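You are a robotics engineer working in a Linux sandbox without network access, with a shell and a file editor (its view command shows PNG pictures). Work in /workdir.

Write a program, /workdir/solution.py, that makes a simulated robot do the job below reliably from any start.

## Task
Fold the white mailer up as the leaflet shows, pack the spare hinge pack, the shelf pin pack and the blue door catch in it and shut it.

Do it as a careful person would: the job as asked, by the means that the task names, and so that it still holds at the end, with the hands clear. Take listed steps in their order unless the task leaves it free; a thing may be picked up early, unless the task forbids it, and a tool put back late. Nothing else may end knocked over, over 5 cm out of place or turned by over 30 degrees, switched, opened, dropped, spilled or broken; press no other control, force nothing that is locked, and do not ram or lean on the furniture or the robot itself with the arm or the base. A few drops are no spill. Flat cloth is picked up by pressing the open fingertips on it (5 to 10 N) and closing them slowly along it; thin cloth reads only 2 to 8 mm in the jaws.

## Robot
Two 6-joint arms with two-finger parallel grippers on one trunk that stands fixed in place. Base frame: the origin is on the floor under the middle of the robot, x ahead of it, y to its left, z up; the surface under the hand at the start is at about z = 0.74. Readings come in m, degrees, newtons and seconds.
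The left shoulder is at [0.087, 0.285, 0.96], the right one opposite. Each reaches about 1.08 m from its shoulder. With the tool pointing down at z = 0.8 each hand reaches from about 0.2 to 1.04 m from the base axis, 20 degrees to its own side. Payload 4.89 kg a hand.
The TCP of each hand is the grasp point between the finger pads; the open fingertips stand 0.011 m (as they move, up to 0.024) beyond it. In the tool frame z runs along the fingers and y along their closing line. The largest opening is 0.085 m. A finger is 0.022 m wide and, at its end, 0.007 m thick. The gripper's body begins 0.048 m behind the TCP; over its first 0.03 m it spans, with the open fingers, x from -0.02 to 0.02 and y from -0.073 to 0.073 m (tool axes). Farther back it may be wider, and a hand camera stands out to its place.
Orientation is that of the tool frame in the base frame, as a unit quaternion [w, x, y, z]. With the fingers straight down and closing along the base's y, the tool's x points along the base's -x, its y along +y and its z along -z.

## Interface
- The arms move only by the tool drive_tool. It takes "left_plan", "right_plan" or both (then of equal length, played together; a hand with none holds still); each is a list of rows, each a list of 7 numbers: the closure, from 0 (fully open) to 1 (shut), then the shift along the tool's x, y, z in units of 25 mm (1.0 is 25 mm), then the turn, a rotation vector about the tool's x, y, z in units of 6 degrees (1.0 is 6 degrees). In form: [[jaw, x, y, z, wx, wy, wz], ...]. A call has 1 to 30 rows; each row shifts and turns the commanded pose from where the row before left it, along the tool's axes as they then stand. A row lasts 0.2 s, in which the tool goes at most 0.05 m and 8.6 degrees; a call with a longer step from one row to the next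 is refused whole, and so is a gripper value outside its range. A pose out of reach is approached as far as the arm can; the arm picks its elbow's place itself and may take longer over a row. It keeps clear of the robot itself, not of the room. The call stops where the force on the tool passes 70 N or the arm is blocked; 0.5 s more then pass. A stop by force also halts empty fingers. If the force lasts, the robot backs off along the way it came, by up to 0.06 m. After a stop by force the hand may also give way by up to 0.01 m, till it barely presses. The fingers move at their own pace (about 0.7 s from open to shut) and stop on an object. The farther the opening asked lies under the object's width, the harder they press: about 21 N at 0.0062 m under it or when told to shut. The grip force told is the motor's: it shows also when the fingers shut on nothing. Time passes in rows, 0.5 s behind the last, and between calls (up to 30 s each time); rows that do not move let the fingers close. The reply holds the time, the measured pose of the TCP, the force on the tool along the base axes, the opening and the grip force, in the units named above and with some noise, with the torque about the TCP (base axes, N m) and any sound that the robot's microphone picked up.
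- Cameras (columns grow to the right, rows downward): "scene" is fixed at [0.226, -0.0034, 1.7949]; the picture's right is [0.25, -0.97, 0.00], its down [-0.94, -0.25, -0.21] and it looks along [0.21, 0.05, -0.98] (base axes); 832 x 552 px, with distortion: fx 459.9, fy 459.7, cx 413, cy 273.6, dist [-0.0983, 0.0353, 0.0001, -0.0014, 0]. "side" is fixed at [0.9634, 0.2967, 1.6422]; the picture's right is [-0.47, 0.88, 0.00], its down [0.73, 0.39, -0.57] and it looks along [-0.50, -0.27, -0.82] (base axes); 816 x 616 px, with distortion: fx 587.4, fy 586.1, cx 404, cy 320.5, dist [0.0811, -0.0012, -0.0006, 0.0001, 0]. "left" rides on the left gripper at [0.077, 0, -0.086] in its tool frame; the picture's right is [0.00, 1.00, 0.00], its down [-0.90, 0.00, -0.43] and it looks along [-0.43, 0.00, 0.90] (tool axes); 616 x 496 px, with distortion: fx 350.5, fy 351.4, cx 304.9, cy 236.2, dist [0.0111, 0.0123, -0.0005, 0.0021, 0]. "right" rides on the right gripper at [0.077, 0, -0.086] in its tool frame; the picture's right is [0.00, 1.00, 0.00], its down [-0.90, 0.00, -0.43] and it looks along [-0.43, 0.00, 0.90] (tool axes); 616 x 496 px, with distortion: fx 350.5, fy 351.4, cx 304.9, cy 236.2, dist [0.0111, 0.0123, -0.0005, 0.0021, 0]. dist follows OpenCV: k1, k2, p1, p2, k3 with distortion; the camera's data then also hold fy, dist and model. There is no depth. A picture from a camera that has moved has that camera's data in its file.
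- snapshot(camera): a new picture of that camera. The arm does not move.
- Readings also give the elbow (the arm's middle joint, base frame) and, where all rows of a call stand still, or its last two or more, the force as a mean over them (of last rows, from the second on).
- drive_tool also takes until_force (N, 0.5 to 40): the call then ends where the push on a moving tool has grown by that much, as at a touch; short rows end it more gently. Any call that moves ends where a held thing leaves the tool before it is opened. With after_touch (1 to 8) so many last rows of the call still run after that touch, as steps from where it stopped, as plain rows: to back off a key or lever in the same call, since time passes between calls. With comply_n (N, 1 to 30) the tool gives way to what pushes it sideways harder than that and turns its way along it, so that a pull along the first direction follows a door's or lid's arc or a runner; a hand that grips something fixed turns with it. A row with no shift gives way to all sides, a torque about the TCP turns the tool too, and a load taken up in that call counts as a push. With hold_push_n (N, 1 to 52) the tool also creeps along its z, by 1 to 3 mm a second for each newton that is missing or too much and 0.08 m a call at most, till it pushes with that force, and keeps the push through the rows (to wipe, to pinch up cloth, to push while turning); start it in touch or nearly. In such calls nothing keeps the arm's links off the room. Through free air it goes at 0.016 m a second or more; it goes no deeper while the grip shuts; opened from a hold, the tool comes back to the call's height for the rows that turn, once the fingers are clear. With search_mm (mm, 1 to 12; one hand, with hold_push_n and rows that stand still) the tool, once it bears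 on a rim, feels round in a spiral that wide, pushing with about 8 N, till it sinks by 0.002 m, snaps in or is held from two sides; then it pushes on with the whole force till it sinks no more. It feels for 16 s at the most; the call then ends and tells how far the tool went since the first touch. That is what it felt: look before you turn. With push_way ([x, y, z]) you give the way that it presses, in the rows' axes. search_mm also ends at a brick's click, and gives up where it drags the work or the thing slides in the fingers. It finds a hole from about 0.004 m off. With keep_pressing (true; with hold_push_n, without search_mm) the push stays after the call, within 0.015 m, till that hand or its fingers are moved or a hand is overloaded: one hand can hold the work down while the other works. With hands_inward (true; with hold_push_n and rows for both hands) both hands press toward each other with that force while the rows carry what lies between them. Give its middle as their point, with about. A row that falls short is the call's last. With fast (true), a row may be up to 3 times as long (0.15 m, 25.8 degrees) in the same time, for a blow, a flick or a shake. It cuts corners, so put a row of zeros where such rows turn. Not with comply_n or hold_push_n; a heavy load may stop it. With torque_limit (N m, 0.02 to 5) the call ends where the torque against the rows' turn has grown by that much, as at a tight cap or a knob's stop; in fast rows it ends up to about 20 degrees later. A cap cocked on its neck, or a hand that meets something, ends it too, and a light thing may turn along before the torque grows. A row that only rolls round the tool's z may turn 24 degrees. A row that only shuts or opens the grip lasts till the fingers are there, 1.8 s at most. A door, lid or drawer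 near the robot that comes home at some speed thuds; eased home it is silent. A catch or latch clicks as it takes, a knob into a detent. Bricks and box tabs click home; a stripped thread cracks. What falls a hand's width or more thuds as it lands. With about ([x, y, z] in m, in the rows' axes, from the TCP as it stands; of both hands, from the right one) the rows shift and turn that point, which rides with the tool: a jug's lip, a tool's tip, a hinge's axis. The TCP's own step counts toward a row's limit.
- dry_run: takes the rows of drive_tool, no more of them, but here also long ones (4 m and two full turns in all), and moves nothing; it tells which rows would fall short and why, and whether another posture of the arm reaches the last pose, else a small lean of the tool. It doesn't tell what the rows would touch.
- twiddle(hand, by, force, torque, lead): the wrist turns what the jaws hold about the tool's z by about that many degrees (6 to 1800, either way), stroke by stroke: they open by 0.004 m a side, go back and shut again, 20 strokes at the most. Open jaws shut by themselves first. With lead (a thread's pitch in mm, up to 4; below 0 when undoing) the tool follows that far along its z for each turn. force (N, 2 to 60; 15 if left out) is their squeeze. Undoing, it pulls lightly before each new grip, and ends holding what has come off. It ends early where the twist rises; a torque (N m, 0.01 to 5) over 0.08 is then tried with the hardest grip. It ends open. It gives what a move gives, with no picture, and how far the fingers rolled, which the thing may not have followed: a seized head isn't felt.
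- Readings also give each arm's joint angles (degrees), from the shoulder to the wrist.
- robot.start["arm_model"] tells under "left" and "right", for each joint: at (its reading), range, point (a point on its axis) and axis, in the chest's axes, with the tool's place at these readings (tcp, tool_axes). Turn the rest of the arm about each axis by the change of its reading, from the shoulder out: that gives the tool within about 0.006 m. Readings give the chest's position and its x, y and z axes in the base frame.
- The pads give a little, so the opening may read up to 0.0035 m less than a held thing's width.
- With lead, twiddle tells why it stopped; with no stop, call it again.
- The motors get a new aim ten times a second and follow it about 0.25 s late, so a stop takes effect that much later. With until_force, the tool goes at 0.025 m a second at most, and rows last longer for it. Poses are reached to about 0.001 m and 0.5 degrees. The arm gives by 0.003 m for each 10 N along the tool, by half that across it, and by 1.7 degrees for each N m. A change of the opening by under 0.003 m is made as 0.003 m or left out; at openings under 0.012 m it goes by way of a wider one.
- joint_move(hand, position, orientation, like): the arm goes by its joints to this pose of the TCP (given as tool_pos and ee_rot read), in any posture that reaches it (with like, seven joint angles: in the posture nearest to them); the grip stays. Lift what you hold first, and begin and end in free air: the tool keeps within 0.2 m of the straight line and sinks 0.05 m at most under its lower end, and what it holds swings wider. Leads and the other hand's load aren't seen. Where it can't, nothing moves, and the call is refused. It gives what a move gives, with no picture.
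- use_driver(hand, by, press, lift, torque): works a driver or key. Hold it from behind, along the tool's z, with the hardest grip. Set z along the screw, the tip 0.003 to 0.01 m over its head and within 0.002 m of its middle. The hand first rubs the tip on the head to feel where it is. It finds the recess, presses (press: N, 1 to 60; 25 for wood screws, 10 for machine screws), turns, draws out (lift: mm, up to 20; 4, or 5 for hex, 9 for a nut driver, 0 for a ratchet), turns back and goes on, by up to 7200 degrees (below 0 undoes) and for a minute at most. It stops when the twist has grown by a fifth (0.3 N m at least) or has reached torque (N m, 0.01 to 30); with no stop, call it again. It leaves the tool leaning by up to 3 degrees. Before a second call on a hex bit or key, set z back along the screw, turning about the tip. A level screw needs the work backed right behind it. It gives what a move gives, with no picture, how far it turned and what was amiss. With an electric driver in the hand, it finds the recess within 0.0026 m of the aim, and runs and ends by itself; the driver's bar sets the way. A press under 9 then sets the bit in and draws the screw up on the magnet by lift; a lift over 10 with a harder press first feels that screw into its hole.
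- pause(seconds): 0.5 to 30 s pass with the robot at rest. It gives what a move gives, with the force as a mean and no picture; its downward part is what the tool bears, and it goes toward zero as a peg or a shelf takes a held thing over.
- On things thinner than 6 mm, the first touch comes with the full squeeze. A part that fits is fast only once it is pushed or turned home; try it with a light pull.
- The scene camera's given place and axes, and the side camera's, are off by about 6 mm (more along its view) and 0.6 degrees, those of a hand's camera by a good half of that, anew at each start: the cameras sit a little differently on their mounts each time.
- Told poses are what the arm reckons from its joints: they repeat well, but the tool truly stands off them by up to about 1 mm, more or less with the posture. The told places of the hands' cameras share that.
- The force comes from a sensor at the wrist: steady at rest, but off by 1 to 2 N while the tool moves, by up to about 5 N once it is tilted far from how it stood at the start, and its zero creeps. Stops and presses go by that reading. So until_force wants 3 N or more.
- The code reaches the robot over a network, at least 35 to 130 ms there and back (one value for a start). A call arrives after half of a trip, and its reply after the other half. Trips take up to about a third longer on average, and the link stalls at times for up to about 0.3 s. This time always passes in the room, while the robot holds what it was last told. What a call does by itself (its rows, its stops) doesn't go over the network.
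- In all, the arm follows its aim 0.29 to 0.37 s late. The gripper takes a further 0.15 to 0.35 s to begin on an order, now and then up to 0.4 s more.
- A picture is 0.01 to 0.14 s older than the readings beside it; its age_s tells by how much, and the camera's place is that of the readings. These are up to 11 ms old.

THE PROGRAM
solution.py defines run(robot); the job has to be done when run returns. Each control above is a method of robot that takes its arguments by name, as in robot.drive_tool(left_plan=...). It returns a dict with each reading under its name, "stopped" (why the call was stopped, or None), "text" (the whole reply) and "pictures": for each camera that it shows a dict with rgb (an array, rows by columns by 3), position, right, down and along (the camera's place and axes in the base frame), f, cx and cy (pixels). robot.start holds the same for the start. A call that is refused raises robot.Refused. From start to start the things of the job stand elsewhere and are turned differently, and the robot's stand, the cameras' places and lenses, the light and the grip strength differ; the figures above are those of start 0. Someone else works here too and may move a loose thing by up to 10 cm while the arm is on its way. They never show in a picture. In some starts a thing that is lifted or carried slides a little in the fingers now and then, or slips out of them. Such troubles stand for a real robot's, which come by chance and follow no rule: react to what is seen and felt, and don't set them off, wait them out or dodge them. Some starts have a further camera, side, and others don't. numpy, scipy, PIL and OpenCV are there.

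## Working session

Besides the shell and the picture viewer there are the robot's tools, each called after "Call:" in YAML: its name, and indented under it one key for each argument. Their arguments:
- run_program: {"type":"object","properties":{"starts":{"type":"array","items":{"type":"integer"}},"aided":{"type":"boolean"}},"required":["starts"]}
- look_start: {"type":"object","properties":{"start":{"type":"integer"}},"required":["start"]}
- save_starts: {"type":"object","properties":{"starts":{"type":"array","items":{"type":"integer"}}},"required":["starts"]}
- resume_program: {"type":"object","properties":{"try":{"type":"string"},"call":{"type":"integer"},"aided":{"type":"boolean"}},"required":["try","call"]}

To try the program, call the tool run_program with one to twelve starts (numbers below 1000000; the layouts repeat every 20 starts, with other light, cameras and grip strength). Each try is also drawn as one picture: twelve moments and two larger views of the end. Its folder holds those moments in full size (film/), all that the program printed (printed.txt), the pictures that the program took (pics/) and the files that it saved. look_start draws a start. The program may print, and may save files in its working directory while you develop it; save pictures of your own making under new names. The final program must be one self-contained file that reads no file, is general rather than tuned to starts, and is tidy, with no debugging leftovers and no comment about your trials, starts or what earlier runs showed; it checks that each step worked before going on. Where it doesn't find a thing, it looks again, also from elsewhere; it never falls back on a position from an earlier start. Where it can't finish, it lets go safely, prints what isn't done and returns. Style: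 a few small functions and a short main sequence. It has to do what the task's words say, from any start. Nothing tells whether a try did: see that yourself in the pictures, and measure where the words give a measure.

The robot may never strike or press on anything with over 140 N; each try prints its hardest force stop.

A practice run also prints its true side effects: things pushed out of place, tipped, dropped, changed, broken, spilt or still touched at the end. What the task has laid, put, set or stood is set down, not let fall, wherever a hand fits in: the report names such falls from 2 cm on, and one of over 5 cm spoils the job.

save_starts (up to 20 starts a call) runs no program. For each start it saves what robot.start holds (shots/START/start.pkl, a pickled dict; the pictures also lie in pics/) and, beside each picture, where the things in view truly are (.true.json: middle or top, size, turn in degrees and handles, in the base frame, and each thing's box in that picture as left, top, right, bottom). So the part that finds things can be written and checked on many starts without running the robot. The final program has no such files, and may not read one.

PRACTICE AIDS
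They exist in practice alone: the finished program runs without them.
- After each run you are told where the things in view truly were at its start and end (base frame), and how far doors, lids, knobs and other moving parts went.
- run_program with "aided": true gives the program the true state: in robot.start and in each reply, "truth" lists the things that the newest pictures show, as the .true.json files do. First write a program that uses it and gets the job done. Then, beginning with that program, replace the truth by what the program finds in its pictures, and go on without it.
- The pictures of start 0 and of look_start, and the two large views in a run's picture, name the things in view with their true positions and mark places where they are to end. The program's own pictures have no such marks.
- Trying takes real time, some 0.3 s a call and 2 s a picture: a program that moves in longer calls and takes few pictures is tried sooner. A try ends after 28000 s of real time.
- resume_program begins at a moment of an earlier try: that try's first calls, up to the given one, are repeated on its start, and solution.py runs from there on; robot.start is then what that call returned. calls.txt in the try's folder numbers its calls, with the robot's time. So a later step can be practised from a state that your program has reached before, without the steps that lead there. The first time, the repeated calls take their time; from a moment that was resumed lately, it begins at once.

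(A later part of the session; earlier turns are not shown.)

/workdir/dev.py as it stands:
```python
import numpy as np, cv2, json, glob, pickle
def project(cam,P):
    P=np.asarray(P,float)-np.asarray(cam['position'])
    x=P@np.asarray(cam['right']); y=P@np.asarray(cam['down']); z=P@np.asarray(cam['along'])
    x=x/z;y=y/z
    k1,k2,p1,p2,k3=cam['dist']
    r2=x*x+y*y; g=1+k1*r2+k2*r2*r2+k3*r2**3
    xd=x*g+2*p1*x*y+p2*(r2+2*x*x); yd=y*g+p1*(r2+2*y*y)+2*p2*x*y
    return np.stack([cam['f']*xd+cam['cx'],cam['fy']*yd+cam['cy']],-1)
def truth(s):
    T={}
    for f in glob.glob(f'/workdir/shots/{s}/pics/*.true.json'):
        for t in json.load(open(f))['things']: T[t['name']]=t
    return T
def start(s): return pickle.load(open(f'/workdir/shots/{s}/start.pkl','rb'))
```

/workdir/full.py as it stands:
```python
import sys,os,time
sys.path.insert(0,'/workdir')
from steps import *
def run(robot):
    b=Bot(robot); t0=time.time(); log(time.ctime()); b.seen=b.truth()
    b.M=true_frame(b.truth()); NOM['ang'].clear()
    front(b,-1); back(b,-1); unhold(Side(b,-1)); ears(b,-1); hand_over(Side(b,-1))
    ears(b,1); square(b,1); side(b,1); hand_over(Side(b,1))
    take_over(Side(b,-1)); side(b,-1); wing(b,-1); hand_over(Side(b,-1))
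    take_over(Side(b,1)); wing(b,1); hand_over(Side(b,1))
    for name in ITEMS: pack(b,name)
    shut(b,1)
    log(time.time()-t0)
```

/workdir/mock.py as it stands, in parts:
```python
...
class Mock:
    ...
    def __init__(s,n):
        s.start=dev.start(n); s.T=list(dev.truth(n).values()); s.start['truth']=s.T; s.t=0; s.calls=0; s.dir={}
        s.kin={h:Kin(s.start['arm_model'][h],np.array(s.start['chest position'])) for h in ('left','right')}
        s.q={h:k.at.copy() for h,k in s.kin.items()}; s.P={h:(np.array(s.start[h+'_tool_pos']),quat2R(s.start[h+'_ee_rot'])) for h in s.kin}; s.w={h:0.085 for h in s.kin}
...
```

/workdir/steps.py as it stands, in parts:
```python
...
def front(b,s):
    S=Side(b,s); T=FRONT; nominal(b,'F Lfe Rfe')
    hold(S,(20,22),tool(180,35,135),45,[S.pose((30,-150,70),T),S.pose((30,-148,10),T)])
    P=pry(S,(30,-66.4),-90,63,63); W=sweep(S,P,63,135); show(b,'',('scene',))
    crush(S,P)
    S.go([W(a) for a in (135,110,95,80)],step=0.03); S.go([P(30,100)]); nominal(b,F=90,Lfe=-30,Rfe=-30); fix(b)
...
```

View /workdir/runs/031_start14/film.png

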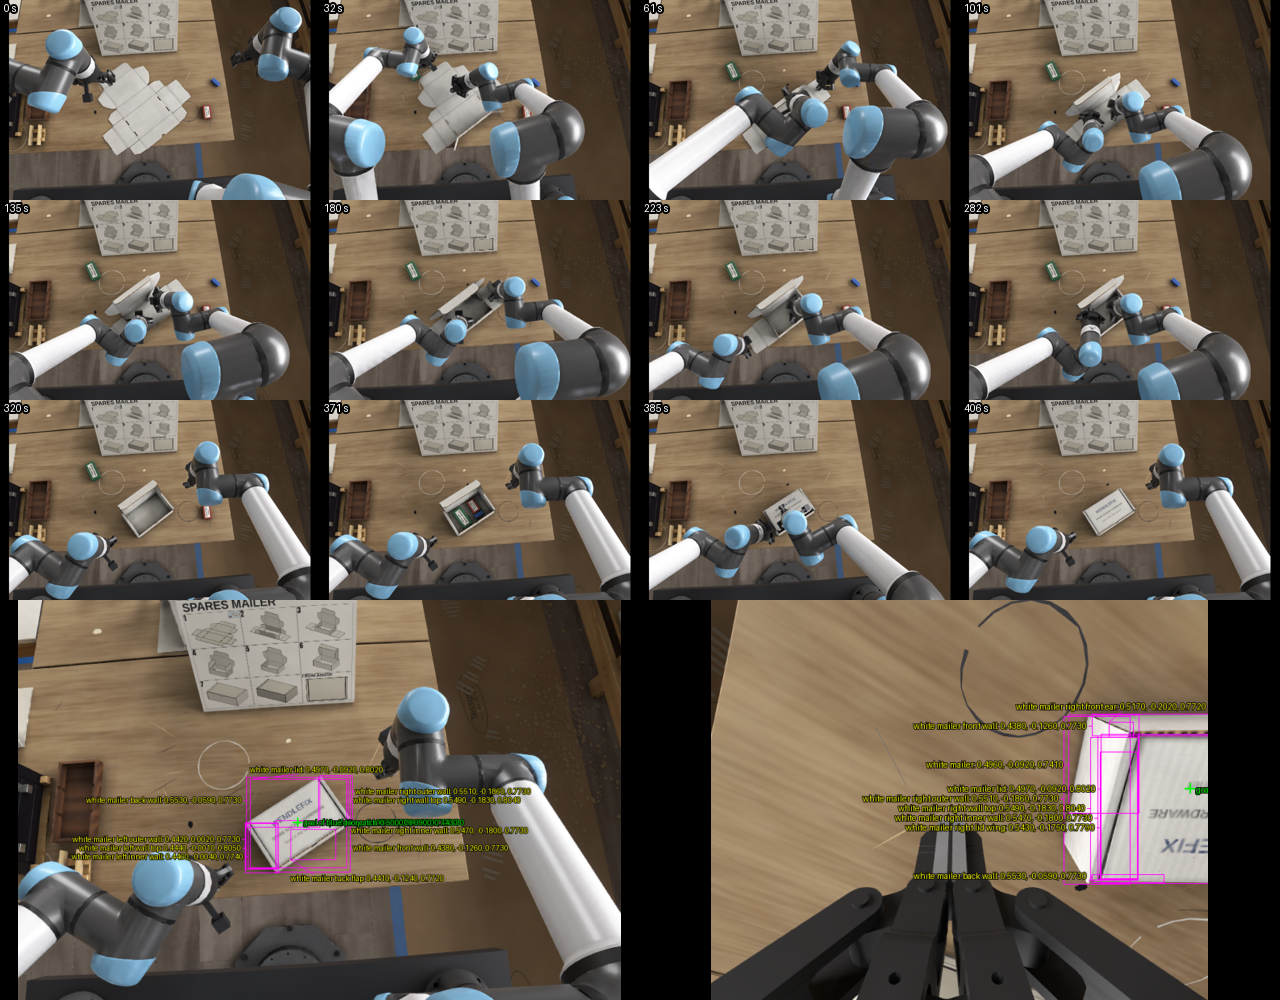

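```bash
cd /workdir && mkdir -p v31 && cp lib.py lib2.py steps.py full.py v31/ && f() { ./lq $1 $2 $3 | cut -c1-120 | grep -v "e=[01]\(\.[0-9]\)\? F=-\?[01]\(\.[0-9]\)\? -\?[01]\(\.[0-9]\)\? -\?[01]\(\.[0-9]\)\? w=0"; }; f 031_start14 34 110; echo ...; f 031_start14 150 260; echo; f 031_start13 | tail -8; f 031_start8 | tail -8
```

```text
[27] l t=53.1 e=1.8 F=0.5 0.2 0.1 w=85 
[28] r t=54.1 e=3.8 F=-1.5 -2.2 11 w=0 
[29] r t=55.2 e=3.4 F=-6.1 -7.1 37.6 w=0 
[30] l t=57.6 e=0.8 F=0.4 4.1 0.8 w=3 
[31] l t=60.8 e=1.7 F=-0.1 2.6 -2.1 w=3 
 # [-6 -7 41] [ 1 -1] -56 0 B=95.3 lid=7.6 tuck=17.5 Row=-1.8 Riw=1.0
[34] l t=66.4 e=1.3 F=-1.2 0.5 -0.7 w=3 
[35] l t=69.1 e=0.9 F=-0.4 0.4 -0.4 w=85 
 # [-6 -8 40] [ 1 -1] -56 0 B=45.1 lid=0.8 tuck=47.9
[38] l t=74.7 e=1 F=0.6 3.9 1.5 w=0 
 # [-6 -7 40] [ 0 -0] -56 0 B=133.8
[39] l t=76.3 e=21.4 F=-8.3 6.9 48.7 w=0 
 # [-6 -6 40] [ 0 -0] -56 0 F=82.4 B=159.4 lid=-6.8 Lbe=-65.4 Rbe=-65.4
 # [-5 -8 40] [ 0 -0] -56 0 B=90.0 Lbe=-31.2 Rbe=-31.2
[44] r t=86.5 e=14.6 F=0.6 0.1 0.8 w=0 
[46] r t=92.2 e=3.7 F=-0.9 -1.5 8.5 w=0 
[47] r t=93.4 e=3.5 F=-2.6 -5.6 25 w=0 
 # [-3 -5 25] [1 1] -55 0 B=80.9 lid=0.4 Lbe=164.8
 # [-2 -5 25] [1 1] -55 0 Lbe=94.3
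 # [-3 -5 25] [1 1] -55 0 Lfe=170.7
 # [-2 -5 25] [1 1] -55 0 Lfe=96.3
[59] r t=118.4 e=10.2 F=-0.8 -0.4 -0.6 w=0 
[61] r t=126.2 e=0.4 F=0.7 -0.5 2.2 w=0 
[62] l t=127.2 e=3.9 F=-2.9 0.4 10.9 w=0 
[63] l t=128.3 e=3.7 F=-6.8 0.4 24.7 w=0 
 # [-7 0 25] [0 0] -55 0 B=79.2 Rbe=164.2
 # [-6 0 25] [0 0] -55 0 Rbe=92.6
 # [-6 0 24] [0 0] -55 0 F=79.9 Rfe=168.9
 # [-6 0 25] [0 0] -55 0 Rfe=95.0
 # [-6 1 24] [-0 0] -55 0 F=91.3
 # [-6 1 24] [-0 0] -55 0 B=92.0 lid=4.6 Rwing=4.2
 # [-6 1 25] [-0 0] -55 0 lid=1.5 Rwing=1.4
[80] l t=163.7 e=0.3 F=-8.2 2.5 37.8 w=0 
[81] r t=165.4 e=9 F=24.8 -0.6 0 w=0 
N 24.3 z 0.8 shift -0.5 c 9.5
[82] r t=168 e=5.8 F=7.9 -0.7 10.2 w=0 
 # [-11 0 41] [0 0] -55 0 Riw=24.6
[84] r t=172.3 e=1 F=2.1 0.2 1.3 w=0 
 # [-10 1 41] [ 1 -0] -55 0 Row=3.8 Rwt=10.1 Riw=134.1
[86] r t=180.1 e=0.4 F=-0.7 0.1 -0.6 w=60 
 # [-10 -0 41] [ 1 -0] -55 0 Row=0.9 Rwt=1.3 Riw=75.6
[88] r t=182.3 e=0.4 F=1.5 1 -0.6 w=3 
[89] r t=185.5 e=0.9 F=1.8 3.2 -2 w=3 
 # [-9 -0 40] [ 0 -0] -55 0 B=80.8 Row=86.7 Rwt=-2.4 Riw=21.0 Rwing=3.8
[90] r t=189.4 e=0.7 F=-0.9 -0.8 0.7 w=85 
 # [-9 -1 40] [ 0 -0] -55 0 Row=41.6 Riw=56.6
[91] r t=191.2 e=1.7 F=4 -0.1 -0.3 w=85 
 # [-9 -0 40] [ 0 -0] -55 0 Row=90.5
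[93] r t=194.5 e=1.2 F=-1.5 -0.1 0.2 w=48 
...
 # [ 3 -6 40] [-0 1] -56 0 Low=90.5
[122] l t=256.4 e=2.8 F=-3.3 1.6 3.1 w=45 
 # [ 3 -5 39] [-0 1] -56 0 Lfe=98.0 Lbe=97.8 Lwt=7.9 Liw=118.4
[123] l t=259.6 e=2.1 F=2.6 1.5 -0.6 w=12 
 # [ 3 -5 40] [-0 1] -56 0 Lfe=90.2 Lbe=90.1 Lwt=47.7 Liw=126.6
[124] l t=262.6 e=7 F=1 -1.6 13.5 w=10 
 # [ 3 -5 39] [-0 1] -56 0 Lwt=74.2 Liw=106.0
[125] l t=264.1 e=13.9 F=-8.8 -0.4 34.6 w=10 
TEXT ['heard: click, click']
 # [ 3 -4 38] [-0 1] -56 0 B=89.1 Lwt=80.5 Liw=99.9
[126] l t=266.8 e=0.9 F=0.1 0.9 -0.9 w=28 
 # [ 3 -5 39] [-0 1] -56 0 Low=89.6 Lwt=87.7 Liw=91.7
[127] l t=269.1 e=0.9 F=0.6 0.9 0.3 w=31 
 # [ 2 -5 40] [-0 1] -56 0 
[130] l t=273.7 e=0.9 F=0.4 -0.9 4 w=0 
 # [ 3 -5 40] [-0 -0] -56 0 B=91.2 Lwing=20.4
[132] l t=278.9 e=0.7 F=0.3 -2 -0.1 w=0 
 # [ 2 -5 39] [-0 -0] -56 0 B=88.4 lid=-2.5 Lwing=168.3
 # [ 3 -5 40] [-0 -0] -56 0 lid=-1.4 Lwing=95.1
[138] r t=286 e=16.7 F=-0.8 -0.4 0.1 w=0 
[141] l t=295.4 e=3.7 F=-2.1 -0.5 9.8 w=0 
[142] l t=296.6 e=3.5 F=-5.5 -0.6 23.5 w=0 
 # [-6 -1 27] [-0 -0] -56 0 B=91.2 Rwing=23.1
[145] r t=307 e=1.3 F=-1.8 -2.3 -0.9 w=0 
 # [-6 -0 26] [-0 -0] -56 0 B=88.2 lid=-3.2 Rwing=167.7
 # [-6 -0 26] [-0 -0] -56 0 B=89.2 lid=-1.4 Rwing=94.8
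[151] l t=314.2 e=11 F=0.4 0.4 0.4 w=0 
 # [ 1 0 -0] [0 0] -56 0 
[154] l t=323.6 e=1.4 F=0.7 0.6 0.5 w=78 
[155] l t=326.4 e=1.5 F=0.6 0.2 0.8 w=49 
[156] l t=331.8 e=0.6 F=0.4 0.9 -0.6 w=49 
[157] l t=333.1 e=4.5 F=0.5 1.4 1.1 w=49 STOP stopped in row 1 (left hand): the force on the tool changed by as much
stopped in row 1 (left hand): the force on the tool changed by as much as was asked; the commanded pose now lies on the 
[158] l t=334.7 e=0.5 F=0.6 1.3 0.2 w=57 
 # [ 1 0 -0] [8 1] -60 0 
[161] r t=340 e=1.4 F=0.2 0.1 -1.1 w=70 
[162] r t=342.9 e=1.6 F=0.5 -0.4 -0.4 w=41 
[163] r t=346.9 e=1.4 F=-0.4 0.1 -1.1 w=41 
[164] r t=348.2 e=3.1 F=0.1 0.3 -0.2 w=41 STOP stopped in row 1 (right hand): the force on the tool changed by as muc
[165] r t=349.7 e=0.1 F=0.1 0.1 -0.2 w=49 
 # [ 1 1 -0] [0 0] -60 0 
[168] r t=356.9 e=1.9 F=0.4 0.3 -0.8 w=79 
[169] r t=359.7 e=2.2 F=0.8 0.6 -0.5 w=50 
[170] r t=364.9 e=0.9 F=0.1 -0.6 -0.6 w=50 
[171] r t=366.1 e=4.7 F=0.3 0.5 0.6 w=50 STOP stopped in row 1 (right hand): the force on the tool changed by as muc
[172] r t=367.7 e=0 F=0.2 0.1 -0.3 w=57 
 # [1 0 1] [0 0] -60 0 
[175] r t=375.4 e=1.1 F=0.9 -0.2 0.8 w=70 
[176] l t=376.6 e=3.7 F=0.1 -0.5 8.6 w=0 
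[177] l t=377.8 e=3.2 F=-3.7 -4.1 31.7 w=0 
[-101.4  -35.9   67.5]
[178] r t=380.3 e=1.5 F=1 -1.1 5.4 w=40 
 # [-5 -4 37] [0 0] -60 0 lid=0.8 tuck=109.8 Low=90.4
[180] r t=382.4 e=2.7 F=-1.9 -1.9 6.1 w=46 
 # [-4 -4 36] [0 0] -60 0 B=91.2 lid=42.1 tuck=111.7
[182] r t=384.9 e=2.9 F=-0.6 -3.8 5.1 w=61 
 # [-4 -4 36] [0 0] -60 0 lid=66.9 Lbe=90.9
[185] r t=386.8 e=1.6 F=-0.1 2.6 3.4 w=80 
 # [-4 -4 36] [0 0] -60 0 F=90.0 lid=65.4 tuck=103.5
[186] l t=388 e=14.7 F=1.2 -0.3 1.1 w=0 
[188] r t=393.3 e=1 F=0.9 0 3.7 w=80 
 # [1 1 0] [-1 -1] -60 0 F=89.1 lid=90.7 tuck=88.9 Lbe=89.9 Low=89.6
 # [2 1 1] [-1 -1] -60 0 
2002.6614344120026


 # [-5 -2 24] [0 1] -78 0 lid=-1.4 Rwing=94.9
[149] l t=299.3 e=10.6 F=-0.2 -0.6 -0.8 w=0 
 # [ 0 -0 -0] [-0 -1] -78 0 
[152] l t=307.9 e=0.7 F=0.2 0.1 0.7 w=79 
[153] l t=310.6 e=1 F=-0.1 -0.7 3.4 w=49 
[154] l t=315.6 e=12.5 F=-0.3 -0.5 -1.2 w=49 STOP stopped in row 21 (left hand): the force on the tool passed its limit 
stopped in row 21 (left hand): the force on the tool passed its limit at 70 N (the readings are from after the stop); th

 # [-3 -4 25] [ 1 -0] -82 0 B=88.4 lid=-3.3 Rwing=168.4
 # [-3 -4 25] [ 1 -0] -82 0 lid=-1.4 Rwing=94.6
[151] l t=301.1 e=11.7 F=0.3 -0 -0.7 w=0 
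 # [ 0 -0 0] [ 0 -0] -82 0 
[154] l t=308.1 e=1.1 F=0.3 0.3 0.4 w=79 
[155] l t=310.7 e=1.5 F=0.2 0.1 2.8 w=49 
[156] l t=314.9 e=10.6 F=0.3 -0.6 -0.5 w=49 STOP stopped in row 17 (left hand): the force on the tool passed its limit 
```

```bash
cd /workdir
cat > top.py <<'P'
import numpy as np, cv2, dev, sys
def rect(cam,x0,x1,y0,y1,mm,z=0.7415):
    xs=np.arange(x1,x0,-mm/1000); ys=np.arange(y1,y0,-mm/1000)
    X,Y=np.meshgrid(xs,ys,indexing='ij'); uv=dev.project(cam,np.stack([X,Y,np.full_like(X,z)],-1)).astype(np.float32)
    return cv2.remap(np.asarray(cam['rgb'])[:,:,::-1],uv[...,0],uv[...,1],cv2.INTER_LINEAR)
if __name__=='__main__':
    out=[]
    for n in range(20):
        s=dev.start(n); im=rect(s['pictures']['scene'],0.1,1.15,-0.6,0.65,3.4).copy()
        for x in (0.3,0.5,0.7,0.9): v=int((1.15-x)/0.0034); cv2.line(im,(0,v),(12,v),(0,255,255),1); cv2.line(im,(185,v),(197,v),(0,255,255),1)
        cv2.putText(im,str(n)+('s' if 'side' in s['pictures'] else ''),(3,16),0,0.6,(0,255,255),2); out.append(im)
    cv2.imwrite('pics/a.png',np.vstack([np.hstack(out[i:i+5]) for i in range(0,20,5)]))
P
python3 top.py; python3 - <<'P'
import sys; sys.path.insert(0,'/workdir')
import dev,numpy as np
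for n in range(20):
    T=dev.truth(n); m=T['white mailer']; l=T.get('mailer leaflet')
    print(n,np.round(m['centre'][:2],3),m['yaw'],'| leaf',l and (np.round(l['centre'],3),l.get('yaw'),l.get('size')),[k for k in T if 'mailer' not in k and k not in('spare hinge pack','shelf pin pack','blue door catch')])
P
```

```text
0 [0.435 0.068] -96.0 | leaf (array([0.88 , 0.112, 0.873]), -89.0, [0.42, 0.193, 0.265]) ['top tray']
1 [0.457 0.094] -64.0 | leaf None []
2 [ 0.585 -0.133] -62.0 | leaf None []
3 [ 0.528 -0.085] 4.0 | leaf None []
4 [ 0.574 -0.01 ] -102.0 | leaf None []
5 [ 0.547 -0.028] -110.0 | leaf None []
6 [ 0.339 -0.033] -95.0 | leaf (array([ 0.834, -0.005,  0.873]), -90.0, [0.42, 0.193, 0.265]) []
7 [0.508 0.157] -121.0 | leaf None ['top tray']
8 [0.555 0.065] -82.0 | leaf None []
9 [0.623 0.207] 104.0 | leaf None []
10 [0.565 0.081] -110.0 | leaf None ['tray divider', 'top tray']
11 [ 0.507 -0.035] -108.0 | leaf None []
12 [0.578 0.045] -60.0 | leaf None []
13 [ 0.463 -0.03 ] -77.0 | leaf None []
14 [ 0.484 -0.082] -55.0 | leaf None []
15 [ 0.389 -0.108] -86.0 | leaf (array([ 0.884, -0.055,  0.873]), -90.0, [0.42, 0.193, 0.265]) []
16 [0.369 0.085] -66.0 | leaf (array([0.829, 0.046, 0.873]), -90.0, [0.42, 0.193, 0.265]) []
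17 [0.399 0.005] -105.0 | leaf (array([0.834, 0.095, 0.873]), -90.0, [0.42, 0.193, 0.265]) []
18 [0.42  0.003] -69.0 | leaf None []
19 [0.555 0.095] -106.0 | leaf None []
```

View /workdir/pics/a.png

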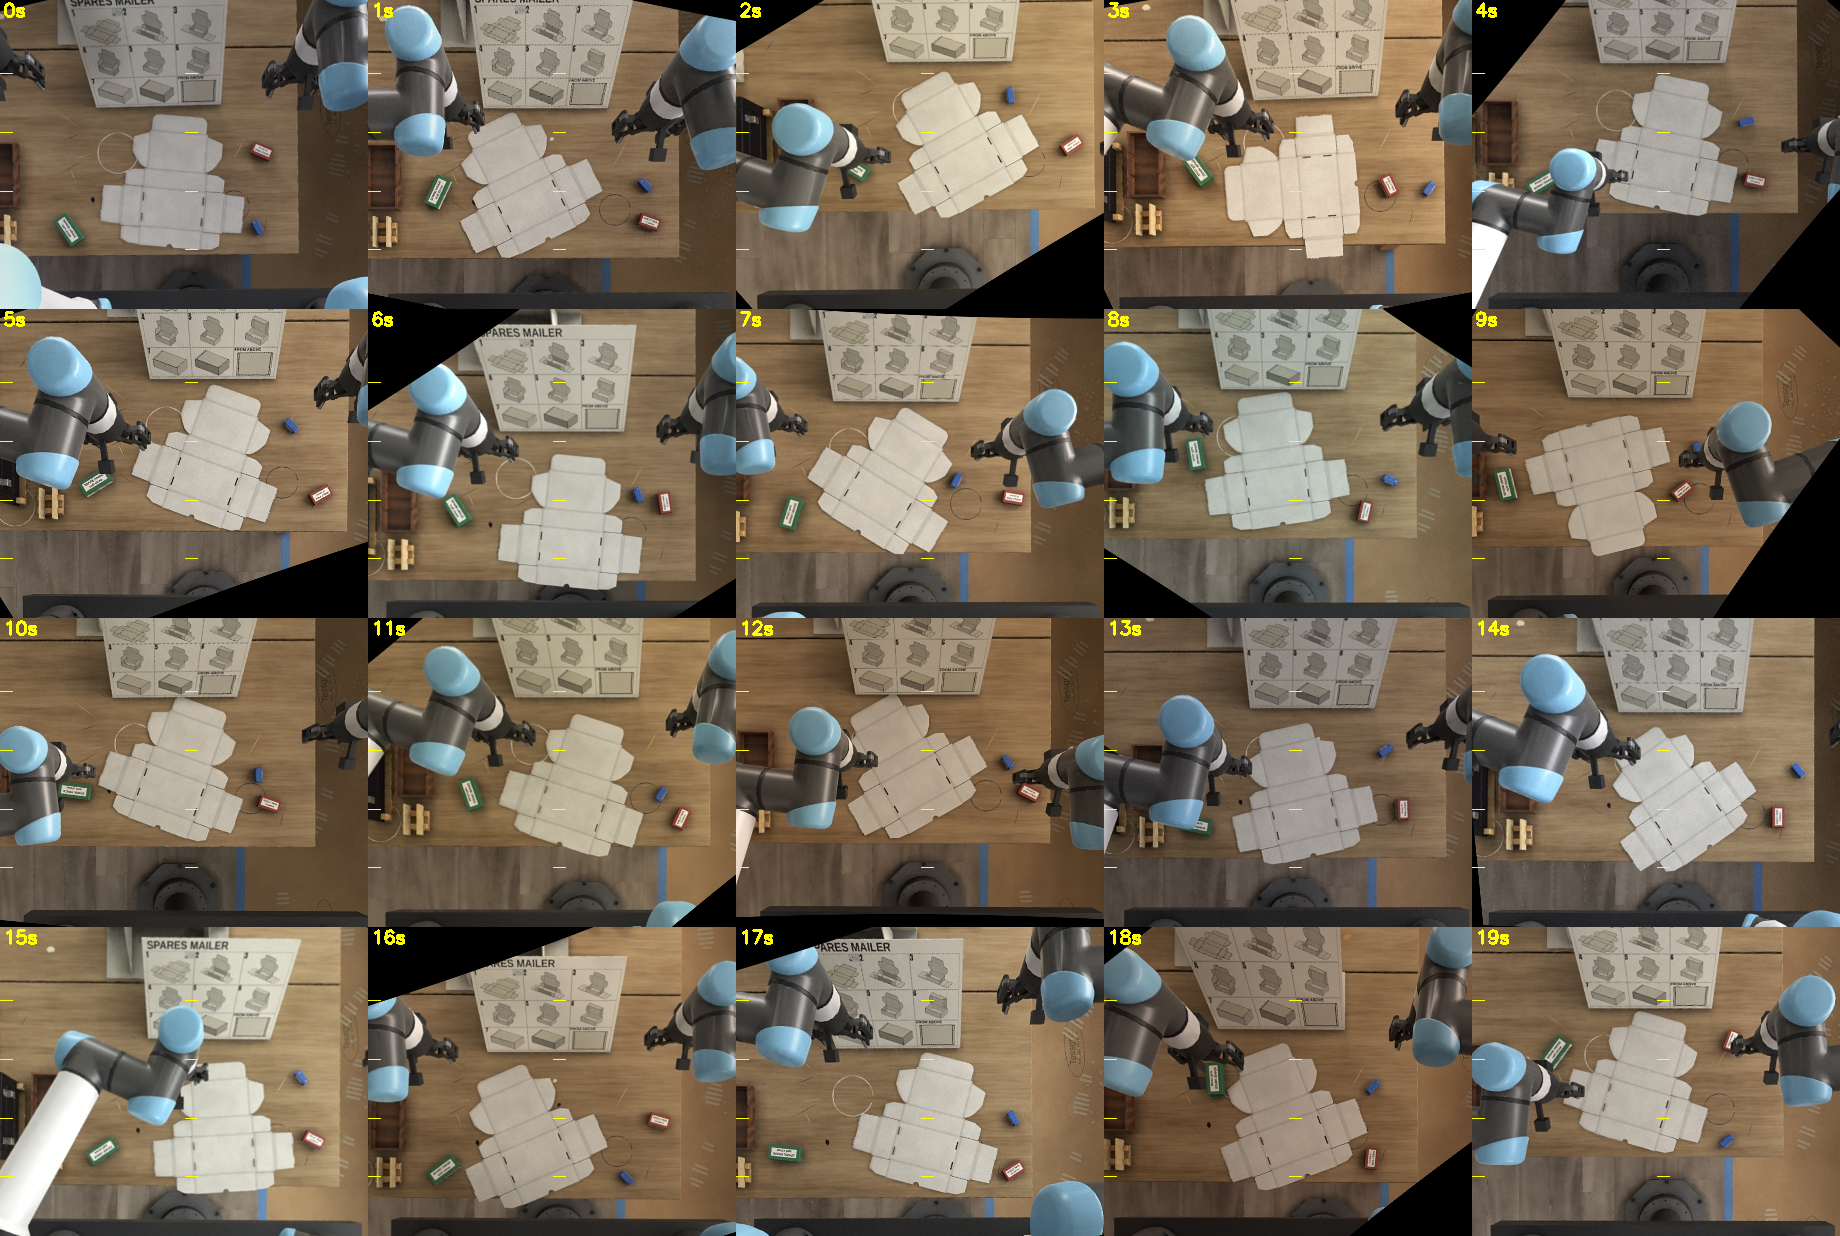

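```bash
cd /workdir && for r in 13 8 14; do ./lq 031_start$r | grep "#" | sed -e 's/ # \[[^]]*\] \[[^]]*\] -[0-9]* [0-9]* *//' | grep -v '^$' | sed -n 9,36p | tr '\n' '|'; echo; echo; done; ls runs/031_start14/pics | head -60 | tr '\n' ' '
```

```text
B=45.1 lid=0.8 tuck=47.4|B=133.2|B=156.7 lid=-5.0 Lbe=-56.7 Rbe=-56.7|B=88.4 Lbe=-26.6 Rbe=-26.6|B=79.6 lid=0.5 Lbe=164.5|Lbe=93.8|F=81.9 Lfe=169.8|Lfe=95.4|B=78.0 Rbe=162.7|Rbe=91.5|F=78.7 Rfe=168.5|Rfe=94.7|F=90.9|B=92.0 lid=5.0 Rwing=4.4|B=89.8 lid=1.6 Rwing=1.4|Riw=25.5|Row=3.7 Rwt=10.1 Riw=134.0|Row=0.9 Rwt=1.3 Riw=75.5|Row=86.7 Rwt=-2.2 Riw=20.7|Row=41.6 Riw=57.8|Row=90.4|Rwt=7.9 Riw=118.8|Rfe=90.2 Rbe=90.2 Rwt=44.8 Riw=128.1|Rwt=78.3 Riw=102.0|Rwt=80.4 Riw=99.9|Row=89.6 Rwt=89.5 Riw=89.9|Liw=25.2|Low=3.6 Lwt=10.1 Liw=134.5|

B=44.6 lid=0.8 tuck=47.2|B=132.9|B=156.1 lid=-4.1 Lbe=-54.6 Rbe=-54.6|B=87.8 Lbe=-25.4 Rbe=-25.4|B=79.1 lid=0.5 Lbe=164.5|Lbe=93.8|F=82.0 Lfe=168.6|Lfe=94.6|B=77.7 Rbe=164.1|Rbe=93.6|F=79.7 Rfe=168.3|Rfe=94.4|F=91.1|B=92.0 lid=4.5 Rwing=3.9|B=89.2 lid=1.6 Rwing=1.4|Riw=25.0|Row=3.5 Rwt=10.1 Riw=134.5|Row=0.9 Rwt=1.3 Riw=75.8|Row=86.8 Rwt=-2.2 Riw=20.7|Row=41.7 Riw=56.3|Row=90.5|Row=89.4 Rwt=7.7 Riw=120.3|Rfe=90.2 Rbe=90.2 Row=90.5 Rwt=41.8 Riw=129.0|Rwt=67.5 Riw=112.5|Rwt=79.8 Riw=100.5|Row=89.6 Rwt=85.8 Riw=94.6|Rwt=91.8 Riw=87.6|Liw=24.1|

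B=45.1 lid=0.8 tuck=47.9|B=133.8|F=82.4 B=159.4 lid=-6.8 Lbe=-65.4 Rbe=-65.4|B=90.0 Lbe=-31.2 Rbe=-31.2|B=80.9 lid=0.4 Lbe=164.8|Lbe=94.3|Lfe=170.7|Lfe=96.3|B=79.2 Rbe=164.2|Rbe=92.6|F=79.9 Rfe=168.9|Rfe=95.0|F=91.3|B=92.0 lid=4.6 Rwing=4.2|lid=1.5 Rwing=1.4|Riw=24.6|Row=3.8 Rwt=10.1 Riw=134.1|Row=0.9 Rwt=1.3 Riw=75.6|B=80.8 Row=86.7 Rwt=-2.4 Riw=21.0 Rwing=3.8|Row=41.6 Riw=56.6|Row=90.5|Rwt=7.8 Riw=119.1|B=81.7 Rfe=91.0 Rbe=89.8 Rwt=43.2 Riw=125.6|B=82.9 Rfe=89.9 Rwt=59.2 Riw=120.3|Rwt=61.1 Riw=118.6|Rwt=70.1 Riw=110.0|B=84.2 Rwt=83.2 Riw=97.2|B=88.0 Row=89.6 Rwt=93.1 Riw=86.2|

000_left.json 000_left.png 000_right.json 000_right.png 000_scene.json 000_scene.png 000_side.json 000_side.png 010_scene.json 010_scene.png 016_scene.json 016_scene.png 032_scene.json 032_scene.png 040_scene.json 040_scene.png 045_scene.json 045_scene.png 054_scene.json 054_scene.png 063_scene.json 063_scene.png 073_scene.json 073_scene.png 083_scene.json 083_scene.png 092_scene.json 092_scene.png 097_scene.json 097_scene.png 108_scene.json 108_scene.png 114_scene.json 114_scene.png 124_scene.json 124_scene.png 125_right.json 125_right.png 141_scene.json 141_scene.png 146_scene.json 146_scene.png 154_scene.json 154_scene.png 155_left.json 155_left.png 160_scene.json 160_scene.png 163_scene.json 163_scene.png 174_scene.json 174_scene.png 177_scene.json 177_scene.png 180_scene.json 180_scene.png 188_scene.json 188_scene.png 195_scene.json 195_scene.png 
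```

Call:
save_starts:
  starts: [120,121,122,123,124,125,126,127,128,129,130,131,132,133,134,135,136,137,138,139]

```text
shots/120: start.pkl, pics/000_scene.true.json, pics/000_right.true.json, pics/000_left.true.json, pics/000_side.true.json
shots/121: start.pkl, pics/000_scene.true.json, pics/000_right.true.json, pics/000_left.true.json, pics/000_side.true.json
shots/122: start.pkl, pics/000_scene.true.json, pics/000_right.true.json, pics/000_left.true.json, pics/000_side.true.json
shots/123: start.pkl, pics/000_scene.true.json, pics/000_right.true.json, pics/000_left.true.json, pics/000_side.true.json
shots/124: start.pkl, pics/000_scene.true.json, pics/000_right.true.json, pics/000_left.true.json, pics/000_side.true.json
shots/125: start.pkl, pics/000_scene.true.json, pics/000_right.true.json, pics/000_left.true.json, pics/000_side.true.json
shots/126: start.pkl, pics/000_scene.true.json, pics/000_right.true.json, pics/000_left.true.json, pics/000_side.true.json
shots/127: start.pkl, pics/000_scene.true.json, pics/000_right.true.json, pics/000_left.true.json, pics/000_side.true.json
shots/128: start.pkl, pics/000_scene.true.json, pics/000_right.true.json, pics/000_left.true.json, pics/000_side.true.json
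shots/129: start.pkl, pics/000_scene.true.json, pics/000_right.true.json, pics/000_left.true.json, pics/000_side.true.json
shots/130: start.pkl, pics/000_scene.true.json, pics/000_right.true.json, pics/000_left.true.json, pics/000_side.true.json
shots/131: start.pkl, pics/000_scene.true.json, pics/000_right.true.json, pics/000_left.true.json, pics/000_side.true.json
shots/132: start.pkl, pics/000_scene.true.json, pics/000_right.true.json, pics/000_left.true.json, pics/000_side.true.json
shots/133: start.pkl, pics/000_scene.true.json, pics/000_right.true.json, pics/000_left.true.json, pics/000_side.true.json
shots/134: start.pkl, pics/000_scene.true.json, pics/000_right.true.json, pics/000_left.true.json, pics/000_side.true.json
shots/135: start.pkl, pics/000_scene.true.json, pics/000_right.true.json, pics/000_left.true.json, pics/000_side.true.json
shots/136: start.pkl, pics/000_scene.true.json, pics/000_right.true.json, pics/000_left.true.json, pics/000_side.true.json
shots/137: start.pkl, pics/000_scene.true.json, pics/000_right.true.json, pics/000_left.true.json, pics/000_side.true.json
shots/138: start.pkl, pics/000_scene.true.json, pics/000_right.true.json, pics/000_left.true.json, pics/000_side.true.json
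shots/139: start.pkl, pics/000_scene.true.json, pics/000_right.true.json, pics/000_left.true.json, pics/000_side.true.json
```

Call:
save_starts:
  starts: [240,241,242,243,244,245,246,247,248,249,250,251,252,253,254,255,256,257,258,259]

```text
shots/240: start.pkl, pics/000_scene.true.json, pics/000_right.true.json, pics/000_left.true.json, pics/000_side.true.json
shots/241: start.pkl, pics/000_scene.true.json, pics/000_right.true.json, pics/000_left.true.json, pics/000_side.true.json
shots/242: start.pkl, pics/000_scene.true.json, pics/000_right.true.json, pics/000_left.true.json, pics/000_side.true.json
shots/243: start.pkl, pics/000_scene.true.json, pics/000_right.true.json, pics/000_left.true.json, pics/000_side.true.json
shots/244: start.pkl, pics/000_scene.true.json, pics/000_right.true.json, pics/000_left.true.json, pics/000_side.true.json
shots/245: start.pkl, pics/000_scene.true.json, pics/000_right.true.json, pics/000_left.true.json, pics/000_side.true.json
shots/246: start.pkl, pics/000_scene.true.json, pics/000_right.true.json, pics/000_left.true.json, pics/000_side.true.json
shots/247: start.pkl, pics/000_scene.true.json, pics/000_right.true.json, pics/000_left.true.json, pics/000_side.true.json
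shots/248: start.pkl, pics/000_scene.true.json, pics/000_right.true.json, pics/000_left.true.json, pics/000_side.true.json
shots/249: start.pkl, pics/000_scene.true.json, pics/000_right.true.json, pics/000_left.true.json, pics/000_side.true.json
shots/250: start.pkl, pics/000_scene.true.json, pics/000_right.true.json, pics/000_left.true.json, pics/000_side.true.json
shots/251: start.pkl, pics/000_scene.true.json, pics/000_right.true.json, pics/000_left.true.json, pics/000_side.true.json
shots/252: start.pkl, pics/000_scene.true.json, pics/000_right.true.json, pics/000_left.true.json, pics/000_side.true.json
shots/253: start.pkl, pics/000_scene.true.json, pics/000_right.true.json, pics/000_left.true.json, pics/000_side.true.json
shots/254: start.pkl, pics/000_scene.true.json, pics/000_right.true.json, pics/000_left.true.json, pics/000_side.true.json
shots/255: start.pkl, pics/000_scene.true.json, pics/000_right.true.json, pics/000_left.true.json, pics/000_side.true.json
shots/256: start.pkl, pics/000_scene.true.json, pics/000_right.true.json, pics/000_left.true.json, pics/000_side.true.json
shots/257: start.pkl, pics/000_scene.true.json, pics/000_right.true.json, pics/000_left.true.json, pics/000_side.true.json
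shots/258: start.pkl, pics/000_scene.true.json, pics/000_right.true.json, pics/000_left.true.json, pics/000_side.true.json
shots/259: start.pkl, pics/000_scene.true.json, pics/000_right.true.json, pics/000_left.true.json, pics/000_side.true.json
```

```bash
cd /workdir
python3 - <<'P'
import sys; sys.path.insert(0,'/workdir')
import dev,numpy as np,cv2
from top import rect
out=[]
for n in list(range(120,130))+list(range(250,260)):
    s=dev.start(n); T=dev.truth(n); m=T['white mailer']; c=s['pictures']['scene']
    print(n,np.round(m['centre'][:2],3),m['yaw'],np.round(c['position'],2),np.asarray(c['rgb']).shape[:2],round(c['f']),np.round(s['pictures']['side']['position'],2),np.asarray(s['pictures']['left']['rgb']).shape[:2],round(s['pictures']['left']['f']),np.round(s['chest position'],2))
    im=cv2.resize(np.asarray(c['rgb'])[:,:,::-1],(380,260),interpolation=cv2.INTER_AREA); cv2.putText(im,str(n),(3,16),0,0.6,(0,255,255),2); out.append(im)
cv2.imwrite('pics/a.png',np.vstack([np.hstack(out[i:i+5]) for i in range(0,20,5)]))
print({k:(v if k!='rgb' else 0) for k,v in s['pictures']['left'].items()}); print([k for k in s if k!='pictures'])
P
```

```text
120 [0.435 0.068] -96.0 [0.1  0.14 1.76] (552, 832) 639 [ 0.05 -0.93  1.53] (496, 616) 350 [-0.    0.    0.96]
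121 [0.457 0.094] -64.0 [0.37 0.12 1.79] (552, 832) 558 [ 1.07 -0.24  1.52] (496, 616) 350 [-0.    0.    0.96]
122 [ 0.585 -0.133] -62.0 [ 0.27 -0.36  2.11] (552, 832) 677 [0.49 0.62 1.46] (496, 616) 350 [-0.    0.    0.96]
123 [ 0.528 -0.085] 4.0 [0.04 0.07 2.1 ] (552, 832) 677 [1.05 0.22 1.67] (496, 616) 350 [-0.    0.    0.96]
124 [ 0.574 -0.01 ] -102.0 [0.47 0.11 1.83] (552, 832) 411 [1.15 0.05 1.66] (496, 616) 350 [-0.   -0.    0.96]
125 [ 0.547 -0.028] -110.0 [ 0.33 -0.12  1.8 ] (552, 832) 580 [0.23 0.95 1.64] (496, 616) 350 [0.   0.   0.96]
126 [ 0.339 -0.033] -95.0 [ 0.06 -0.01  1.72] (552, 832) 557 [0.22 0.72 1.4 ] (496, 616) 350 [-0.   -0.    0.96]
127 [0.508 0.157] -121.0 [0.39 0.01 1.84] (552, 832) 587 [1.28 0.21 1.45] (496, 616) 350 [ 0.   -0.    0.96]
128 [0.555 0.065] -82.0 [ 0.45 -0.1   1.77] (552, 832) 452 [1.15 0.19 1.57] (496, 616) 350 [ 0.   -0.    0.96]
129 [0.623 0.207] 104.0 [0.41 0.26 1.77] (552, 832) 362 [0.09 0.69 1.45] (496, 616) 350 [0.   0.   0.96]
250 [0.565 0.08 ] -110.0 [0.38 0.15 1.77] (552, 832) 454 [ 0.14 -0.54  1.33] (496, 616) 350 [-0.    0.    0.96]
251 [ 0.507 -0.035] -108.0 [ 0.26 -0.14  1.75] (552, 832) 495 [0.37 0.66 1.42] (496, 616) 350 [ 0.   -0.    0.96]
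252 [0.578 0.045] -60.0 [0.46 0.02 1.77] (552, 832) 542 [0.39 0.72 1.37] (496, 616) 350 [-0.   -0.    0.96]
253 [ 0.463 -0.03 ] -77.0 [ 0.41 -0.14  1.81] (552, 832) 534 [0.12 0.63 1.45] (496, 616) 350 [-0.    0.    0.96]
254 [ 0.484 -0.082] -55.0 [ 0.3  -0.31  1.72] (552, 832) 476 [ 1.2  -0.32  1.43] (496, 616) 350 [ 0.   -0.    0.96]
255 [ 0.389 -0.108] -86.0 [ 0.12 -0.29  2.12] (552, 832) 677 [1.39 0.12 1.78] (496, 616) 350 [0.   0.   0.96]
256 [0.369 0.085] -66.0 [ 0.05 -0.    1.77] (552, 832) 635 [0.94 0.02 1.66] (496, 616) 350 [0.   0.   0.96]
257 [0.399 0.005] -105.0 [ 0.25 -0.23  1.78] (552, 832) 441 [0.13 0.8  1.46] (496, 616) 350 [-0.    0.    0.96]
258 [0.42  0.004] -69.0 [ 0.33 -0.11  1.73] (552, 832) 506 [0.27 0.62 1.43] (496, 616) 350 [0.   0.   0.96]
259 [0.555 0.095] -106.0 [0.23 0.2  1.77] (552, 832) 632 [ 0.47 -0.67  1.44] (496, 616) 350 [-0.    0.    0.96]
{'position': array([0.6149, 0.2804, 1.074 ]), 'right': array([ 0.0023,  1.    , -0.0021]), 'down': array([ 0.9023, -0.0012,  0.4311]), 'along': array([ 0.4311, -0.0029, -0.9023]), 'f': 350.5, 'cx': 304.9, 'cy': 236.2, 'fy': 351.4, 'dist': array([ 0.0111,  0.0123, -0.0005,  0.0021,  0.    ]), 'model': 'radial', 'age_s': 0.036, 'rgb': 0}
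['stopped', 'text', 'clock', 'left_tool_pos', 'left_ee_rot', 'left_contact_force', 'left_moment', 'left_gripper_width', 'left_grasp_force', 'left_joint angles', 'left_elbow', 'right_tool_pos', 'right_ee_rot', 'right_contact_force', 'right_moment', 'right_gripper_width', 'right_grasp_force', 'right_joint angles', 'right_elbow', 'chest position', 'chest axes', 'arm_model']
```

View /workdir/pics/a.png

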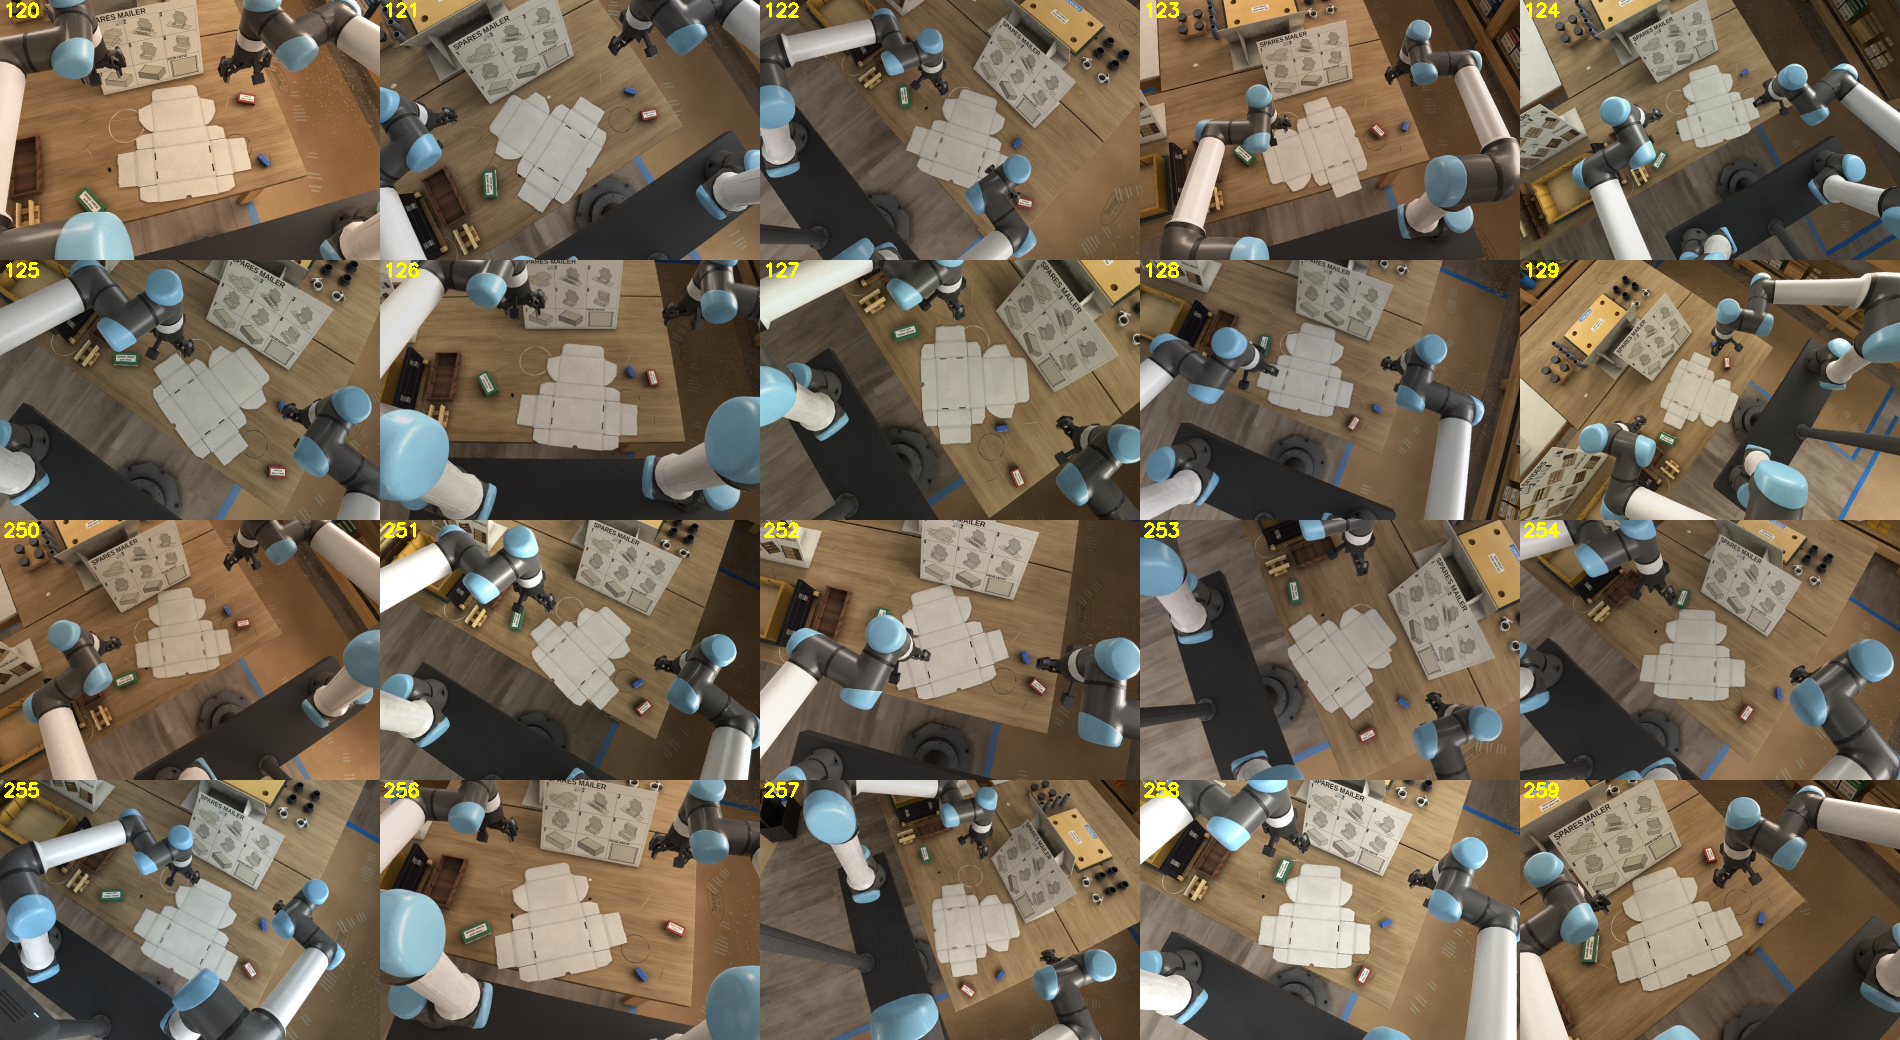

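```bash
cd /workdir && python3 - <<'P'
import sys; sys.path.insert(0,'/workdir')
import dev,numpy as np,cv2
ims=[np.asarray(dev.start(n)['pictures'][h]['rgb'])[:,:,::-1] for n,h in ((252,'left'),(255,'left'),(124,'left'))]
cv2.imwrite('pics/a.png',np.hstack(ims))
s=dev.start(252); print(s['left_tool_pos'],s['arm_model']['left'])
P
```

```text
[0.5331, 0.1709, 1.0005] {'at': [13.23, 6.95, 0.0, 103.86, 110.83, 90.0, 13.19], 'range': [[-170.0, 170.0], [-95.0, 112.0], [0.0, 0.0], [2.0, 164.0], [-66.0, 273.0], [-170.0, 170.0], [-175.0, 175.0]], 'point': [[0.06, 0.42, 0.0], [0.0284, 0.2857, 0.0], [0.0284, 0.2857, 0.0], [0.1085, 0.4014, 0.4219], [0.4652, 0.3176, 0.2826], [0.4361, 0.1939, 0.2826], [0.5335, 0.171, 0.1826]], 'axis': [[0.0, 0.0, -1.0], [0.2288, 0.9735, 0.0], [0.0, 0.0, 0.0], [0.2288, 0.9735, 0.0], [-0.2288, -0.9735, 0.0], [0.9735, -0.2288, 0.0002], [-0.0002, 0.0001, 1.0]], 'slides': [False, False, False, False, False, False, False], 'tcp': [0.5335, 0.171, 0.0405], 'tool_axes': [[-1.0, 0.0006, -0.0002], [0.0006, 1.0, -0.0001], [0.0002, -0.0001, -1.0]]}
```

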